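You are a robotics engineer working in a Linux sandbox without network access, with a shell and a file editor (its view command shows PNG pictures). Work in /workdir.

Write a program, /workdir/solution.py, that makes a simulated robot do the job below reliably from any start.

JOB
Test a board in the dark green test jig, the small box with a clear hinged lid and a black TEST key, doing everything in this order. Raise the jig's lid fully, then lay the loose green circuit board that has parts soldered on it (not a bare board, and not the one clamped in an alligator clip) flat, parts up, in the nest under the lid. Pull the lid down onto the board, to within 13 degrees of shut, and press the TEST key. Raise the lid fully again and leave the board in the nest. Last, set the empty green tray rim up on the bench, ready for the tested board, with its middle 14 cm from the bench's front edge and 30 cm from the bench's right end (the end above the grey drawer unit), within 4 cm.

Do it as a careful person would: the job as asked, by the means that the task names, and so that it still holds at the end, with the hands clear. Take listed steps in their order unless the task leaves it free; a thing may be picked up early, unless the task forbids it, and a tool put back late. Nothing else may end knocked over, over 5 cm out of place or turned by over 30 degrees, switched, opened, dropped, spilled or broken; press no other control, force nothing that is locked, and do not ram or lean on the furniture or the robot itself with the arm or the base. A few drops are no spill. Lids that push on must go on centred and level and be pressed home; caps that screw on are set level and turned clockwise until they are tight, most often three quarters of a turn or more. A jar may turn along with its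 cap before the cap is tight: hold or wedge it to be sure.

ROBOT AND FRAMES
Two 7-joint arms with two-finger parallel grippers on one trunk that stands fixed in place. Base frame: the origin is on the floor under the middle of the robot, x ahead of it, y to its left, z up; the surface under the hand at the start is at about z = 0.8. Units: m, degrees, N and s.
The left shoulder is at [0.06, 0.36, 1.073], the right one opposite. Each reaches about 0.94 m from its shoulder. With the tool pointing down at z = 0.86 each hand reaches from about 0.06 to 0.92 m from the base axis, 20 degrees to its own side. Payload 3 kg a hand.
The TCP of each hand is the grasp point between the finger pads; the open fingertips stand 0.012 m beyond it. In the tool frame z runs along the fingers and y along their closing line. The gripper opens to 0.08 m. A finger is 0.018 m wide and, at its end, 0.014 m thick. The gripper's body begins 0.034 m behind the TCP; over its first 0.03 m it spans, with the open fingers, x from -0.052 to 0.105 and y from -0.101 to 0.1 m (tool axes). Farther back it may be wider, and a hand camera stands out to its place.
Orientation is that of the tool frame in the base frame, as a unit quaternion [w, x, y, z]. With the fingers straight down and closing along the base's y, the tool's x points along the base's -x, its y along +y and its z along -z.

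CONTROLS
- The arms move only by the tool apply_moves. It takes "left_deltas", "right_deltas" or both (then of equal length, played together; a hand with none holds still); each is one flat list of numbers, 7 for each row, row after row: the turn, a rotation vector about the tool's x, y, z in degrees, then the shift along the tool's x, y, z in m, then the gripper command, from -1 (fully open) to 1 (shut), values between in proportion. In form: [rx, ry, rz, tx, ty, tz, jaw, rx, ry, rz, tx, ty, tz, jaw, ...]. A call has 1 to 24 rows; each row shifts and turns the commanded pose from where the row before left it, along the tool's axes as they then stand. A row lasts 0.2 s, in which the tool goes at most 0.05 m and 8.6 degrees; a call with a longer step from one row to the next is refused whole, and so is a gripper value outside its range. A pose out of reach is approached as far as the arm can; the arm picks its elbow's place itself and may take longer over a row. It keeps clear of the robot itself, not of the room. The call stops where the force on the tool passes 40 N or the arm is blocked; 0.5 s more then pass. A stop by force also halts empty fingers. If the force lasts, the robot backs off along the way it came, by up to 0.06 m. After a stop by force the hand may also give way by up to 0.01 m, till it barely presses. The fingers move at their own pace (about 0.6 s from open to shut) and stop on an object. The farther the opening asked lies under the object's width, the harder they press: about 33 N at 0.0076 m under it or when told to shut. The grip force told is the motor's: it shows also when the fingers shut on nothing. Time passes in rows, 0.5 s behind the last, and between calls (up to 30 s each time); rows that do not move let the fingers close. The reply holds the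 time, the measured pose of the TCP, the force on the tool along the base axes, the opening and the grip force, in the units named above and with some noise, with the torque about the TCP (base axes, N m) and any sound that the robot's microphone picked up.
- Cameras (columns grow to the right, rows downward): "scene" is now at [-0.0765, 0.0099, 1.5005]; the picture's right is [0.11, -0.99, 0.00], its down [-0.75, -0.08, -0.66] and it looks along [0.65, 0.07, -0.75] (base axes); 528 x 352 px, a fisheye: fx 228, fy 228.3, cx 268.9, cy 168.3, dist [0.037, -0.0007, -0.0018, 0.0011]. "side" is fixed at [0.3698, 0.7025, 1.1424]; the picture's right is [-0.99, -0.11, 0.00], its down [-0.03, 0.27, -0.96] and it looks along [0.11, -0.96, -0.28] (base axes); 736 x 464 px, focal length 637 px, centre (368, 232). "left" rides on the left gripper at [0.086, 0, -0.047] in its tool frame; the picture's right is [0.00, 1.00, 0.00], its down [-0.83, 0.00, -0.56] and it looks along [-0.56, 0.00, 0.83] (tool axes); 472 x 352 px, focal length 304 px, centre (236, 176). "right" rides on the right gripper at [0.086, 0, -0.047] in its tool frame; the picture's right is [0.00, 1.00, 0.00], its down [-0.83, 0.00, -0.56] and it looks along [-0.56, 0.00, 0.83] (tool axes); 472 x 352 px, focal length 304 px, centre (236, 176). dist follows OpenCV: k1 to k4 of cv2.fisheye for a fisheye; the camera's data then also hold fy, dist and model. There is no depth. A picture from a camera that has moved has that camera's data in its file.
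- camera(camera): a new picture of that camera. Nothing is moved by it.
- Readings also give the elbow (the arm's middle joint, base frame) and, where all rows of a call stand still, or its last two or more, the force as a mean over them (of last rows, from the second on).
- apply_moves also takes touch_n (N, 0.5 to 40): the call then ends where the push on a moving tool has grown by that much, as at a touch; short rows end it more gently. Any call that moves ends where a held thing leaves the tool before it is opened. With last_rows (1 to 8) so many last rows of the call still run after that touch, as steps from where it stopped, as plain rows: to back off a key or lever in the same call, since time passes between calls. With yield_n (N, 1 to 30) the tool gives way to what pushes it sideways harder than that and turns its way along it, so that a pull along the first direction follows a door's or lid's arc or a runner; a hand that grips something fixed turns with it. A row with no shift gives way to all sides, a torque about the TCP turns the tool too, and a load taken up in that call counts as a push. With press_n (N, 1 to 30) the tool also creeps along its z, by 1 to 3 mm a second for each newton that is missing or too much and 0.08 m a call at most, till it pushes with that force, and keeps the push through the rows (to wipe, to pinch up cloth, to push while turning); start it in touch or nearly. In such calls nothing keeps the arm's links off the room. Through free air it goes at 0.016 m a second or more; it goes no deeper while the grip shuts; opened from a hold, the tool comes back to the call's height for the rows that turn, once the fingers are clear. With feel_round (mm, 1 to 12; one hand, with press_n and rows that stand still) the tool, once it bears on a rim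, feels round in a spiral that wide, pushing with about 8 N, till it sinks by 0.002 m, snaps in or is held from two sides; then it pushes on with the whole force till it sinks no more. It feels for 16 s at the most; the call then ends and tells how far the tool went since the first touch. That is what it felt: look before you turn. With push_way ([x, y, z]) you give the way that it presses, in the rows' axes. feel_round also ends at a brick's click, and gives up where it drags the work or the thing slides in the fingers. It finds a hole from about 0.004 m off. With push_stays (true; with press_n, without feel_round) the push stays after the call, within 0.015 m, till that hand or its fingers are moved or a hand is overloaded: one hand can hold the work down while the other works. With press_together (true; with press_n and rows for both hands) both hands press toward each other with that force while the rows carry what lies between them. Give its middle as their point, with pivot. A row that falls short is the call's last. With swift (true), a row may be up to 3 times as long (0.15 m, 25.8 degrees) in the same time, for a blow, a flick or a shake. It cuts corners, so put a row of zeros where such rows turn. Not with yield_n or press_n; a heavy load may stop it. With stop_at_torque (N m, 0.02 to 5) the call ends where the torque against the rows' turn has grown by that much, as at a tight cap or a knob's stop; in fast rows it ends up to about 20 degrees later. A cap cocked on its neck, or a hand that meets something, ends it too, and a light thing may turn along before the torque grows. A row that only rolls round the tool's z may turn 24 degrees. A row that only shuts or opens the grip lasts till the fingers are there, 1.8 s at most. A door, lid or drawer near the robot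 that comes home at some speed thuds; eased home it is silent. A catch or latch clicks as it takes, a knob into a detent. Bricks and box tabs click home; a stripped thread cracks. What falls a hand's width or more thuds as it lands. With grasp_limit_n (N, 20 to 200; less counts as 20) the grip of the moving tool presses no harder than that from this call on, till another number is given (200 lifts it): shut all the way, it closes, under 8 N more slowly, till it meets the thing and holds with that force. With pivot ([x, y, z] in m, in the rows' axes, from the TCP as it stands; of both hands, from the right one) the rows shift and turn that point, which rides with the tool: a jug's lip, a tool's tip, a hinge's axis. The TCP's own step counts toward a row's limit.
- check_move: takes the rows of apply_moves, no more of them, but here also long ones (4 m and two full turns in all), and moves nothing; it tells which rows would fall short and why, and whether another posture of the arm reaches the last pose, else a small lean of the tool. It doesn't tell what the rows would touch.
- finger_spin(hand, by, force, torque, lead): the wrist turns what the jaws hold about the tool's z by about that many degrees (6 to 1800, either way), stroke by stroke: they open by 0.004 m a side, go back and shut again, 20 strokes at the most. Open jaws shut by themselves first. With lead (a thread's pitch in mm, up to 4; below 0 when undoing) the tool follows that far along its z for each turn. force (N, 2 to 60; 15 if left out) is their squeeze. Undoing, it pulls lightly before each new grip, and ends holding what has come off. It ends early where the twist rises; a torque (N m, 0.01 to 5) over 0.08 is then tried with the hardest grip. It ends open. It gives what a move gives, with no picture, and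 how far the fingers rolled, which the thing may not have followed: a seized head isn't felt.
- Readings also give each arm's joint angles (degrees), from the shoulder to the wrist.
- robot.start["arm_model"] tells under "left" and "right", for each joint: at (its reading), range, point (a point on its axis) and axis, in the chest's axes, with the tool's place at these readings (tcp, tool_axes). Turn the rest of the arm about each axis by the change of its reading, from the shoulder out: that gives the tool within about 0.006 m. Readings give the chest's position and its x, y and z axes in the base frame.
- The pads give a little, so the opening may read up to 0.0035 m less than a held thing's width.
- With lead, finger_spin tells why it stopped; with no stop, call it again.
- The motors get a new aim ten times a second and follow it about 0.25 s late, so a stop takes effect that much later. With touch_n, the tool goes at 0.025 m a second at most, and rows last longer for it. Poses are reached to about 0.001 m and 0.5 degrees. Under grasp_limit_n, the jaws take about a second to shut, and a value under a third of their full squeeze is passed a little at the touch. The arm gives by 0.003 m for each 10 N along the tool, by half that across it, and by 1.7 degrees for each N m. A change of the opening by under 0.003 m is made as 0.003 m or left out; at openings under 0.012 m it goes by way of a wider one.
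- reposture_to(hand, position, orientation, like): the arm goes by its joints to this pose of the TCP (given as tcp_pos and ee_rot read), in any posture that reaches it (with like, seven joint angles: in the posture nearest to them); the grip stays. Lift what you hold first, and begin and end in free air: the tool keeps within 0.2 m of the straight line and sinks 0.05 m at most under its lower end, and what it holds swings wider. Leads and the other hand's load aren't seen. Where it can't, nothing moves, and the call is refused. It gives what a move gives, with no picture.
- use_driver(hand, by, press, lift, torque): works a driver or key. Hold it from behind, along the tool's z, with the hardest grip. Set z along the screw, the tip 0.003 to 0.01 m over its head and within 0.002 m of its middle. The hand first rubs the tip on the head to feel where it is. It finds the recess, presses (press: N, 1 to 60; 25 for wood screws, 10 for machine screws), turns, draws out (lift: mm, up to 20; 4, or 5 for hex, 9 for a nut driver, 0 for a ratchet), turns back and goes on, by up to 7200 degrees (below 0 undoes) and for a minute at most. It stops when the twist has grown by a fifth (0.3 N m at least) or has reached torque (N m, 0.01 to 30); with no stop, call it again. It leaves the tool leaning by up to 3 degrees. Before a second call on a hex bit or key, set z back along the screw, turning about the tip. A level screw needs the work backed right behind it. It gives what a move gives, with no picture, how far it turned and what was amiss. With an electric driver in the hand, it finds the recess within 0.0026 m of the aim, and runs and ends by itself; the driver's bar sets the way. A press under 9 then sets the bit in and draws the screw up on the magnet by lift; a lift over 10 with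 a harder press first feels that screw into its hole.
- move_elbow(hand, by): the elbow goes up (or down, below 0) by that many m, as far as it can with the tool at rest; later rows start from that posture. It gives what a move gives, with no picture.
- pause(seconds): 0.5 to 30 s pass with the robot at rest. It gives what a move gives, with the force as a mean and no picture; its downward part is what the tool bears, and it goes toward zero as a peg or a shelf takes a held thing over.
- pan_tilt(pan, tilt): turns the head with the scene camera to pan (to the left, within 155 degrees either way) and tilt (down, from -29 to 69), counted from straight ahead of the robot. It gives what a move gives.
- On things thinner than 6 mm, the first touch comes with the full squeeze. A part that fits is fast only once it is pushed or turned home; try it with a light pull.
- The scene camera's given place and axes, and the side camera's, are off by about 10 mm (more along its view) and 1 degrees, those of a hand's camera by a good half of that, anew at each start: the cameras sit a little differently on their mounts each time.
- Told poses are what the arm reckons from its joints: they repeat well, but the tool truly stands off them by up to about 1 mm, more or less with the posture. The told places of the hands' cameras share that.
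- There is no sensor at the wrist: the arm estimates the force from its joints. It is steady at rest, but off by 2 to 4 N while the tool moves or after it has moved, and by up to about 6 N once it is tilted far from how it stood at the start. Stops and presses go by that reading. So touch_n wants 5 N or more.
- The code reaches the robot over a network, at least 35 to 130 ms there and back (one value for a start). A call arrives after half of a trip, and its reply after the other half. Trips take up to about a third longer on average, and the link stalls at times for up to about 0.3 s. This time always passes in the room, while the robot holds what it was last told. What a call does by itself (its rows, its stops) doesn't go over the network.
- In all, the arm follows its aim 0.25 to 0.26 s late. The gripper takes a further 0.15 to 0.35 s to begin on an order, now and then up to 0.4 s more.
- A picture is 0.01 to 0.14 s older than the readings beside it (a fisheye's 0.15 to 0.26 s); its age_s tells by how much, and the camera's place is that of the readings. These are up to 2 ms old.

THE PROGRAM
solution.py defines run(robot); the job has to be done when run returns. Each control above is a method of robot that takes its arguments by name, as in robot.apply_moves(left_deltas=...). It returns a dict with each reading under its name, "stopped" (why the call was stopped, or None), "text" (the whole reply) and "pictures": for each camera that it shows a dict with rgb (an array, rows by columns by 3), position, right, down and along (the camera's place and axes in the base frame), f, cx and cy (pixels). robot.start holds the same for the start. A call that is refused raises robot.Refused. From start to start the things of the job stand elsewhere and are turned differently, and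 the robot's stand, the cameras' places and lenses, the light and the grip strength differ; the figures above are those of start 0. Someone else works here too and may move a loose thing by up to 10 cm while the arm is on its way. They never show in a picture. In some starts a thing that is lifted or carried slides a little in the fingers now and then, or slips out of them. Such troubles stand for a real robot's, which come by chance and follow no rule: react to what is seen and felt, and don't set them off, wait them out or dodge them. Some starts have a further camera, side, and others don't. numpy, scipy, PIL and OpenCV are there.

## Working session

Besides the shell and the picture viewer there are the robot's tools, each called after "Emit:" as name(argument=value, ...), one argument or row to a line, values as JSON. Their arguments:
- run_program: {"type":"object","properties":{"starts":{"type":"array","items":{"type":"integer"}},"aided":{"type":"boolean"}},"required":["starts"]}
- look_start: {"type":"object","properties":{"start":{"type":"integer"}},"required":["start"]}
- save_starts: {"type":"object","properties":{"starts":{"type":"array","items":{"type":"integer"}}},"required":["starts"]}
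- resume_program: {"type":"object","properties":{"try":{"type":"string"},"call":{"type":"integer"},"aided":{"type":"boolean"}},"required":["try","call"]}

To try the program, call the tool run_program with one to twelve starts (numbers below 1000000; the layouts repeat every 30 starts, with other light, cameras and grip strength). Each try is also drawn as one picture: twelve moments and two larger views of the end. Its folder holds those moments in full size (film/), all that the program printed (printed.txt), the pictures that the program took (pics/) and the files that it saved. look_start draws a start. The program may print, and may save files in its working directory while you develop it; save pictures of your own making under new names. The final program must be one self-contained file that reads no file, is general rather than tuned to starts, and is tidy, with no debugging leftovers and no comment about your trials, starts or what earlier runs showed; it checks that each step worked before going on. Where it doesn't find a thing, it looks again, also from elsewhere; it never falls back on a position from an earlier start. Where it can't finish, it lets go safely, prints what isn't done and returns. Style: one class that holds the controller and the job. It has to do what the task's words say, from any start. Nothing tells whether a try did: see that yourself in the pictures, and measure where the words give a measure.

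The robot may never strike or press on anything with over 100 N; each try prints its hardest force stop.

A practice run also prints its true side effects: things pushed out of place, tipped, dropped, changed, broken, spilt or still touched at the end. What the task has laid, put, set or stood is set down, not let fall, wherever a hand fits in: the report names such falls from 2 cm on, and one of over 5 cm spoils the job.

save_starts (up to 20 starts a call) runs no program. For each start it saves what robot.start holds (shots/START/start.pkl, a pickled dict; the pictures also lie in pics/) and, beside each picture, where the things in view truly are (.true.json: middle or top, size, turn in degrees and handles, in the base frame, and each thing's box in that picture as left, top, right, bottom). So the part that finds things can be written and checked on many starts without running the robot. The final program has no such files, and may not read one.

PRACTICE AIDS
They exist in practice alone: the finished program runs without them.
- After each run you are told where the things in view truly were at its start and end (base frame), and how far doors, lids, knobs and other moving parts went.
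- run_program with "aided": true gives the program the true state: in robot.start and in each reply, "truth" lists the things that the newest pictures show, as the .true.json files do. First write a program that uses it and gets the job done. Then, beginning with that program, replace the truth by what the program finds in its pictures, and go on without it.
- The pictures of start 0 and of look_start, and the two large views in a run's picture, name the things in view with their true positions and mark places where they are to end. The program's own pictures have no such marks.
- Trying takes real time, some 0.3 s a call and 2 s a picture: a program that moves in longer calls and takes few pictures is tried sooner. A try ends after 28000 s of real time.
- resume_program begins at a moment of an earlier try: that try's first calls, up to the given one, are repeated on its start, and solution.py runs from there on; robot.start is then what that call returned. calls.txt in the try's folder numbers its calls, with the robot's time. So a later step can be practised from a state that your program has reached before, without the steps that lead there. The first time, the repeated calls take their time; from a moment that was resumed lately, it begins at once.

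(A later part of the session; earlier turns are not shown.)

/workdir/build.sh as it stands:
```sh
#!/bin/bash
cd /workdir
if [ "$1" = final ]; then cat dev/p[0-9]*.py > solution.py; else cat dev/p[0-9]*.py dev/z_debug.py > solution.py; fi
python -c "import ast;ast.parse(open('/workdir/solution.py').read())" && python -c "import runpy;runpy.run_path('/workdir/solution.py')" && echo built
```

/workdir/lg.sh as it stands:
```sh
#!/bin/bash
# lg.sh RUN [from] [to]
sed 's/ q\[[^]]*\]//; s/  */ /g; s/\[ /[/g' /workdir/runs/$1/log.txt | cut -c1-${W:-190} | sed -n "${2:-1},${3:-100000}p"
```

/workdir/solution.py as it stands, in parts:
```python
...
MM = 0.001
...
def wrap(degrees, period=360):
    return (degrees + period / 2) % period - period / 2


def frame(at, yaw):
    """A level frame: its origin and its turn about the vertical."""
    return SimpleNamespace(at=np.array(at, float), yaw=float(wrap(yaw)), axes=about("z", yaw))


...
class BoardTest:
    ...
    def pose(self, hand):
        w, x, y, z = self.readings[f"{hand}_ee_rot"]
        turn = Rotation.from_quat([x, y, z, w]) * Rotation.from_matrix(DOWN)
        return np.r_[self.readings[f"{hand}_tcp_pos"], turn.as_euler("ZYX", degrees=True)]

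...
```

```bash
cd /workdir && for r in 023_start75 023_start53; do n=$(grep -n "passed its limit" runs/$r/log.txt | cut -d: -f1); W=260 ./lg.sh $r $((n-16)) $((n+14)); echo; done; ls runs/023_start75; grep -n "passed" runs/023_start75/*.txt | cut -c1-700
```

```text
 < board_on_jig <0.5960 -0.1112 0.8410 y-0.4 s0.71>
> set_tray 
 > find_corner 
 #124 t212 apply r 0.3787 -0.3795 1.0456 [0 28 0] o79.9/0 F[0 1 0] 
 #125 cam right i=26 B=[0.597, -0.111, 0.843] y-90.0 t0 N=[0.596, -0.111, 0.841] y-90.0 t L=99.4 T=[0.399, -0.066, 0.807] y-74.0 t0
 < bench_corner [<0.2506 -0.4490 0.8000 y0.4>,True]
 < find_corner <0.2506 -0.4490 0.8000 y0.4>
 > find_tray <0.3990 -0.0659 0.8000 y-74.1 s0.86>
 #127 t215 apply r 0.3851 -0.0664 0.9870 [0 16 0] o79.9/0 F[-2 3 1] 
 #128 cam right i=27 B=[0.597, -0.111, 0.843] y-90.0 t0 N=[0.596, -0.111, 0.841] y-90.0 t L=99.4 T=[0.399, -0.066, 0.807] y-74.0 t0
 < sightings [<0.3981 -0.0662 0.8000 y105.7 s0.82>]
 < find_tray <0.3981 -0.0662 0.8000 y105.7 s0.82>
 #129 t218 apply r 0.4111 -0.1132 0.9059 [16 0 0] o24.7/0 F[-1 1 0] 
 #130 t221 apply r 0.4112 -0.1134 0.8557 [16 0 0] o24.7/0 F[-2 2 0] {'touch_n': 12} 
 #131 cam right i=28 B=[0.597, -0.111, 0.843] y-90.0 t0 N=[0.596, -0.111, 0.841] y-90.0 t L=99.4 T=[0.399, -0.066, 0.807] y-74.0 t0
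 #132 t224 apply r 0.4116 -0.1130 0.8163 [16 0 0] o24.7/0 F[-1 2 2] {'touch_n': 6} 
 #133 t225 apply r 0.4118 -0.1129 0.8166 [16 0 0] o2.4/22 F[-2 1 2] {'grasp_limit_n': 20} STOP stopped in row 1 (right hand): the force on the tool passed its limit at 40 N (the reading 
 > carry right [0.4021 -0.1947 0.8166 15.742 0.0821 0.2426] arr
 #134 t228 apply r 0.4020 -0.1956 0.8331 [16 0 0] o2.2/22 F[0 2 1] 
 > touch_down right 0.8166 0.0050
 #135 t231 apply r 0.4024 -0.1953 0.8204 [16 0 0] o2.2/22 F[0 2 0] {'touch_n': 5} STOP stopped in row 15 (right hand): the force on the tool changed by as much as was asked; the 
 < touch_down 0.0038
 > release right 0.0250
 #136 t232 apply r 0.4024 -0.1953 0.8204 [16 0 0] o25.2/0 F[0 2 0] {'grasp_limit_n': 200} 
 #137 t234 apply r 0.4022 -0.1953 0.8503 [16 0 0] o25.2/0 F[-1 0 0] 
 > find_tray <0.3887 -0.1486 0.8000 y105.7>
 #139 t236 apply r 0.3751 -0.1477 0.9877 [0 16 0] o79.7/0 F[-1 3 0] 
 #140 cam right i=29 B=[0.597, -0.111, 0.843] y-90.0 t0 N=[0.596, -0.111, 0.841] y-90.0 t L=99.4 T=[0.391, -0.148, 0.807] y-74.0 t0
 < sightings [<0.3900 -0.1481 0.8000 y-74.5 s0.82>]
 < find_tray <0.3900 -0.1481 0.8000 y-74.5 s0.82>
> withdraw 

 < board_on_jig <0.6510 -0.1562 0.8410 y1.0 s0.69>
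> set_tray 
 > find_corner 
 #144 t237 apply r 0.3793 -0.3791 1.0470 [0 28 0] o80.0/0 F[1 -1 -2] 
 #145 cam right i=32 B=[0.651, -0.155, 0.843] y-89.0 t0 N=[0.65, -0.156, 0.841] y-89.0 t L=100.0 T=[0.435, -0.111, 0.807] y-123.0 t0
 < bench_corner [<0.3010 -0.4958 0.8000 y0.6>,True]
 < find_corner <0.3010 -0.4958 0.8000 y0.6>
 > find_tray <0.4359 -0.1089 0.8000 y-123.0 s0.80>
 #147 t240 apply r 0.4211 -0.1080 0.9862 [0 17 0] o80.0/0 F[2 -4 0] 
 #148 cam right i=33 B=[0.651, -0.155, 0.843] y-89.0 t0 N=[0.65, -0.156, 0.841] y-89.0 t L=100.0 T=[0.435, -0.111, 0.807] y-123.0 t0
 < sightings [<0.4358 -0.1100 0.8000 y57.3 s0.83>]
 < find_tray <0.4358 -0.1100 0.8000 y57.3 s0.83>
 #149 t244 apply r 0.4093 -0.1516 0.9066 [-33 0 0] o24.7/0 F[1 -5 -2] 
 #150 t247 apply r 0.4099 -0.1510 0.8564 [-33 0 0] o24.7/0 F[1 -3 -1] {'touch_n': 12} 
 #151 cam right i=34 B=[0.651, -0.155, 0.843] y-89.0 t0 N=[0.65, -0.156, 0.841] y-89.0 t L=100.0 T=[0.435, -0.111, 0.807] y-123.0 t0
 #152 t250 apply r 0.4103 -0.1508 0.8162 [-33 0 0] o24.7/0 F[2 -3 -2] {'touch_n': 6} STOP stopped in row 11 (right hand): the force on the tool changed by as much as was asked; the 
 #153 t252 apply r 0.4103 -0.1507 0.8165 [-33 0 0] o4.3/0 F[2 -4 -4] {'grasp_limit_n': 20} STOP stopped in row 1 (right hand): the force on the tool passed its limit at 40 N (the reading 
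 > release right 0.0250
 #154 t252 apply r 0.4102 -0.1508 0.8164 [-33 0 0] o25.4/0 F[2 -4 -4] {'grasp_limit_n': 200} 
 #155 t253 apply r 0.4098 -0.1510 0.8464 [-33 0 0] o25.4/0 F[4 -2 -1] 
 > find_tray <0.4358 -0.1100 0.8000 y57.3 s0.83>
 #157 t256 apply r 0.4224 -0.1093 0.9875 [0 16 0] o80.0/0 F[0 -2 -1] 
 #158 cam right i=35 B=[0.651, -0.155, 0.843] y-89.0 t0 N=[0.65, -0.156, 0.841] y-89.0 t L=100.0 T=[0.436, -0.109, 0.807] y-123.0 t0
 < sightings [<0.4371 -0.1085 0.8000 y57.4 s0.82>]
 < find_tray <0.4371 -0.1085 0.8000 y57.4 s0.82>
 #159 t260 apply r 0.4105 -0.1491 0.9067 [-33 0 0] o25.0/0 F[0 -3 -1] 
 #160 t263 apply r 0.4111 -0.1499 0.8563 [-32 0 0] o25.0/0 F[1 -3 0] {'touch_n': 12} 
 #161 cam right i=36 B=[0.651, -0.155, 0.843] y-89.0 t0 N=[0.65, -0.156, 0.841] y-89.0 t L=100.0 T=[0.436, -0.109, 0.807] y-123.0 t0
 #162 t266 apply r 0.4108 -0.1501 0.8161 [-33 0 0] o25.0/0 F[1 -4 -1] {'touch_n': 6} STOP stopped in row 11 (right hand): the force on the tool changed by as much as was asked; the 
 #163 t269 apply r 0.4109 -0.1502 0.8163 [-33 0 0] o2.5/20 F[1 -4 -2] {'grasp_limit_n': 20} 
 > carry right [0.4119 -0.2361 0.8163 -32.9924 0.3621 0.0123] arr

calls.txt
data.pkl
film
film.png
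log.txt
pics
printed.txt
solution.py
runs/023_start75/log.txt:218:    #133 t225 apply r 0.4118 -0.1129 0.8166 [16  0  0] o2.4/22 F[-2  1  2] q[ -4  15  34 149 -26  20  38] {'grasp_limit_n': 20} STOP stopped in row 1 (right hand): the force on the tool passed its limit at 40 N (the reading  
```

```bash
cd /workdir && grep -c "passed its limit" runs/02[0-3]*/log.txt runs/019*/log.txt | grep -v ":0"; grep -n "^ *13[2-3]\b" runs/023_start75/calls.txt | cut -c1-900; cat dev/z_debug.py; for r in runs/02[23]*; do n=$(grep -n "> set_tray" $r/log.txt | cut -d: -f1); tail -n +$n $r/log.txt | grep -E "touch_n': 6" | sed 's/ q\[[^]]*\]//; s/  */ /g' | cut -c1-110; done
```

```text
runs/023_start53/log.txt:1
runs/023_start75/log.txt:1
132:132 224.0 s apply_moves
133:133 225.1 s apply_moves


# ---- development wrapper ----
import pickle, sys, functools, time as _time
np.set_printoptions(precision=4, suppress=True, linewidth=200)
_LOG = None
def _log(*a):
    print(*a, file=_LOG, flush=True)
def _fmt(x):
    if isinstance(x, SimpleNamespace):
        if hasattr(x, "rgb"): return "view"
        if hasattr(x, "way"): return f"grasp{x.way} {getattr(x,'hand','')} direct={getattr(x,'direct','')} goal={_fmt(getattr(x,'goal',None))}"
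        if hasattr(x, "yaw"): return f"<{x.at[0]:.4f} {x.at[1]:.4f} {x.at[2]:.4f} y{x.yaw:.1f}" + (f" s{x.score:.2f}" if hasattr(x, "score") else "") + ">"
    if isinstance(x, np.ndarray): return "arr" if x.size > 7 else str(np.round(x, 4))
    if isinstance(x, (list, tuple)): return "[" + ",".join(_fmt(i) for i in x[:5]) + "]"
    if isinstance(x, float): return f"{x:.4f}"
    if isinstance(x, dict): return "{}"
    return str(x)[:60]
_TRUTH = {}
_DATA = []
_DEPTH = [0]
_SELF = []
def _truth():
    out = []
    for n, k in (("finished circuit board", "B"), ("test jig nest", "N"), ("test jig lid", "L"), ("green pass tray", "T")):
        t = _TRUTH.get(n)
        if t and t.get("_fresh"):
            p = t.get("centre") or t.get("top")
            out.append(f"{k}=" + (f"{t.get('now')}" if k == "L" else f"{p} y{t.get('yaw','')} t{t.get('tilt','')}"))
    return " ".join(out)
def _trace(owner, name, is_method=True):
    f = getattr(owner, name) if is_method else owner[name]
    @functools.wraps(f)
    def g(*a, **k):
        args = a[1:] if is_method else ()
        if is_method: _log("  " * _DEPTH[0] + f"> {name} " + " ".join(_fmt(x) for x in args))
        _DEPTH[0] += 1
        try:
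            r = f(*a, **k)
        finally:
            _DEPTH[0] -= 1
        if r is not None or not is_method or name in ("pick_board", "refind_board", "touch_down", "board_on_jig"):
            _log("  " * _DEPTH[0] + f"< {name} {_fmt(r)}")
        return r
    if is_method: setattr(owner, name, g)
    else: owner[name] = g
for _n in ("find_jig inspect_jig swing_lid press_key board_on_jig find_board refind_board map_room plan_grasp pick_board "
           "carry put_board seat_board find_corner find_tray set_tray touch_down withdraw reopen_jig release bed_board shed").split():
    if hasattr(BoardTest, _n): _trace(BoardTest, _n)
for _n in "sightings lid_angle triangulate bench_corner".split():
    _trace(globals(), _n, False)
_match = match
def match(view, model, guess, reach, turns, step, covers=()):
    r = _match(view, model, guess, reach, turns, step, covers)
    if len(turns) == 1: _log("  " * _DEPTH[0] + f"  match1 {len(model)} {_fmt(r)} d={np.round((r.at-guess.at)[:2]*1000,1)}")
    return r
_call = BoardTest.call
_N = [0]
def call(self, control, **k):
    r = _call(self, control, **k)
    _N[0] += 1
    for t in _TRUTH.values(): t["_fresh"] = False
    for t in r.get("truth") or []:
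        if isinstance(t, dict): _TRUTH[t["name"]] = dict(t, _fresh=True)
    if control == "camera":
        _log("  " * _DEPTH[0] + f"  #{_N[0]} cam {k['camera']} i={len(_DATA)} {_truth()}")
    else:
        h = k.get("hand") or ("left" if "left_deltas" in k else "right")
        extra = [l for l in r["text"].split("\n") if l.split(":")[0] not in r and "truth" not in l and len(l) < 200]
        p = self.pose(h)
        opts = {a: b for a, b in k.items() if a in ("touch_n", "grasp_limit_n", "press_n", "yield_n")}
        _log("  " * _DEPTH[0] + f"  #{_N[0]} t{r.get('clock',0):.0f} {control[:5]} {h[0]} {p[0]:.4f} {p[1]:.4f} {p[2]:.4f} {np.round(p[3:]).astype(int)} o{self.opening(h)*1000:.1f}/{self.readings[h+'_finger_force']:.0f} "
             f"F{np.round(self.readings[h+'_ft_force']).astype(int)} q{np.round(self.readings[h+'_joint angles']).astype(int)} {opts or ''} {('STOP ' + str(r['stopped'])[:90]) if r['stopped'] else ''} {extra or ''} {r.get('sound','')}")
    return r
BoardTest.call = call
_shoot = BoardTest.shoot
def shoot(self, hand, reply=None):
    s = _shoot(self, hand, reply)
    _DATA.append(SimpleNamespace(**vars(s), hand=hand, mount=self.mounts[hand].copy(), jig=getattr(self, "jig", None), truth={n: dict(t) for n, t in _TRUTH.items()}))
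    return s
BoardTest.shoot = shoot
_reach = BoardTest.in_reach
def in_reach(self, hand, *way):
    r = _reach(self, hand, *way); _N[0] += 1
    if not r: _log("  " * _DEPTH[0] + f"  out of reach {hand} {_fmt(way[-1])}")
    return r
BoardTest.in_reach = in_reach
def run(robot):
    global _LOG
    _LOG = open("log.txt", "w")
    job = BoardTest(robot)
    try:
        job.run()
    finally:
        _log("mounts", {h: np.round(m * 1000, 1) for h, m in job.mounts.items()}, "cpu", _time.process_time())
        pickle.dump(dict(shots=_DATA, room=job.room, bare=job.bare), open("data.pkl", "wb"))
_mt = cv2.matchTemplate
def _mt2(a, b, m):
    r = _mt(a, b, m)
    if a.ndim == 2: _log("    display corr", round(float(r.max()), 2))
    return r
cv2.matchTemplate = _mt2

BIAS = 0
_put = BoardTest.put_board
def put_board(self, board, grasp):
    if grasp.direct and BIAS:
        rng = np.random.default_rng(int(self.readings["clock"] * 1000))
        a = rng.uniform(0, 360); d = about("z", a) @ [BIAS * MM, 0, 0]; y = rng.uniform(-8, 8)
        _log("  display BIAS", np.round(d * 1000, 1), round(y, 1))
        grasp.goal = frame(grasp.goal.at + d, grasp.goal.yaw + y)
    return _put(self, board, grasp)
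BoardTest.put_board = put_board
 #134 t228 apply r 0.5103 -0.1309 0.8157 [-11 0 0] o24.8/0 F[ 1 -1 3] {'touch_n': 6} 
 #155 t257 apply r 0.5542 0.0421 0.8162 [-10 0 0] o25.1/0 F[ 0 -1 2] {'touch_n': 6} STOP stopped in row 11 (ri
 #143 t232 apply r 0.3856 -0.0287 0.8163 [1 0 0] o24.9/0 F[0 1 3] {'touch_n': 6} 
 #130 t213 apply r 0.4276 -0.0643 0.8167 [23 0 0] o25.4/0 F[-1 1 1] {'touch_n': 6} STOP stopped in row 10 (rig
 #130 t225 apply r 0.4575 -0.0658 0.8173 [14 0 0] o25.4/0 F[0 1 0] {'touch_n': 6} 
 #131 t222 apply r 0.4021 -0.0454 0.8165 [-27 0 0] o25.4/0 F[ 0 -1 1] {'touch_n': 6} 
 #141 t233 apply r 0.4164 -0.0093 0.8168 [12 0 0] o25.1/0 F[1 2 1] {'touch_n': 6} 
 #183 t277 apply r 0.4705 -0.0556 0.8166 [6 0 0] o25.5/0 F[-2 0 2] {'touch_n': 6} 
 #131 t235 apply r 0.4130 -0.1117 0.8166 [16 0 0] o25.4/0 F[-1 0 3] {'touch_n': 6} 
 #142 t244 apply r 0.4956 0.0360 0.8165 [10 0 0] o25.2/0 F[0 0 0] {'touch_n': 6} 
 #177 t280 apply r 0.4538 0.0240 0.8167 [22 0 0] o24.6/0 F[ 0 -1 2] {'touch_n': 6} 
 #124 t212 apply r 0.3737 0.0005 0.8163 [-40 0 0] o24.8/0 F[0 0 0] {'touch_n': 6} 
 #161 t270 apply r 0.3852 -0.0332 0.8172 [16 0 0] o25.5/0 F[-1 0 0] {'touch_n': 6} 
 #152 t250 apply r 0.4103 -0.1508 0.8162 [-33 0 0] o24.7/0 F[ 2 -3 -2] {'touch_n': 6} STOP stopped in row 11 (
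 #162 t266 apply r 0.4108 -0.1501 0.8161 [-33 0 0] o25.0/0 F[ 1 -4 -1] {'touch_n': 6} STOP stopped in row 11 (
 #140 t235 apply r 0.3806 0.0522 0.8164 [-40 0 0] o24.5/0 F[-1 1 0] {'touch_n': 6} 
 #132 t224 apply r 0.4116 -0.1130 0.8163 [16 0 0] o24.7/0 F[-1 2 2] {'touch_n': 6} 
 #125 t211 apply r 0.4093 -0.1498 0.8161 [-33 0 0] o25.1/0 F[0 0 3] {'touch_n': 6} 
 #128 t222 apply r 0.3730 0.0007 0.8165 [-40 0 0] o25.4/0 F[0 0 1] {'touch_n': 6} 
```

```bash
cd /workdir && python - <<'E'
from dev.ed import sub
sub(3,('''    walls = [(0, [0, side * 33.7 * MM, 4 * MM]) for side in (-1, 1)]
    walls += [(90, [side * 48.7 * MM, 0, 4 * MM]) for side in (-1, 1)]
''','''    walls = [(0, [0, side * 33.7 * MM, 6.5 * MM]) for side in (-1, 1)]
    walls += [(90, [side * 48.7 * MM, 0, 6.5 * MM]) for side in (-1, 1)]
'''),('Ways to pinch a wall of the tray at its middle.','Ways to pinch a wall of the tray at its middle, clear of its floor.'))
sub(4,('self.pose("right")[2] > pose[2] + 4 * MM','self.pose("right")[2] > pose[2] + 2 * MM'),
('''        yaw = self.jig.yaw + np.clip(wrap(self.jig.yaw + grasp.turn), -90, 90) - wrap(self.jig.yaw + grasp.turn)
        if abs(wrap(yaw - self.jig.yaw)) > 45:
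            return None
''','''        wrist = wrap(self.jig.yaw + grasp.turn)
        askew = np.clip(wrist, -90, 90) - wrist
        if abs(askew) > 45:
            return None
'''),('rest = frame(place, yaw)','rest = frame(place, self.jig.yaw + askew)'))
E
./build.sh final && (python -m pyflakes solution.py 2>&1 || true); awk 'length>110{print FILENAME": "FNR": "length}' solution.py; wc solution.py; ./build.sh
```

```text
built
python3.13: No module named pyflakes
 1130  6261 51063 solution.py
built
```

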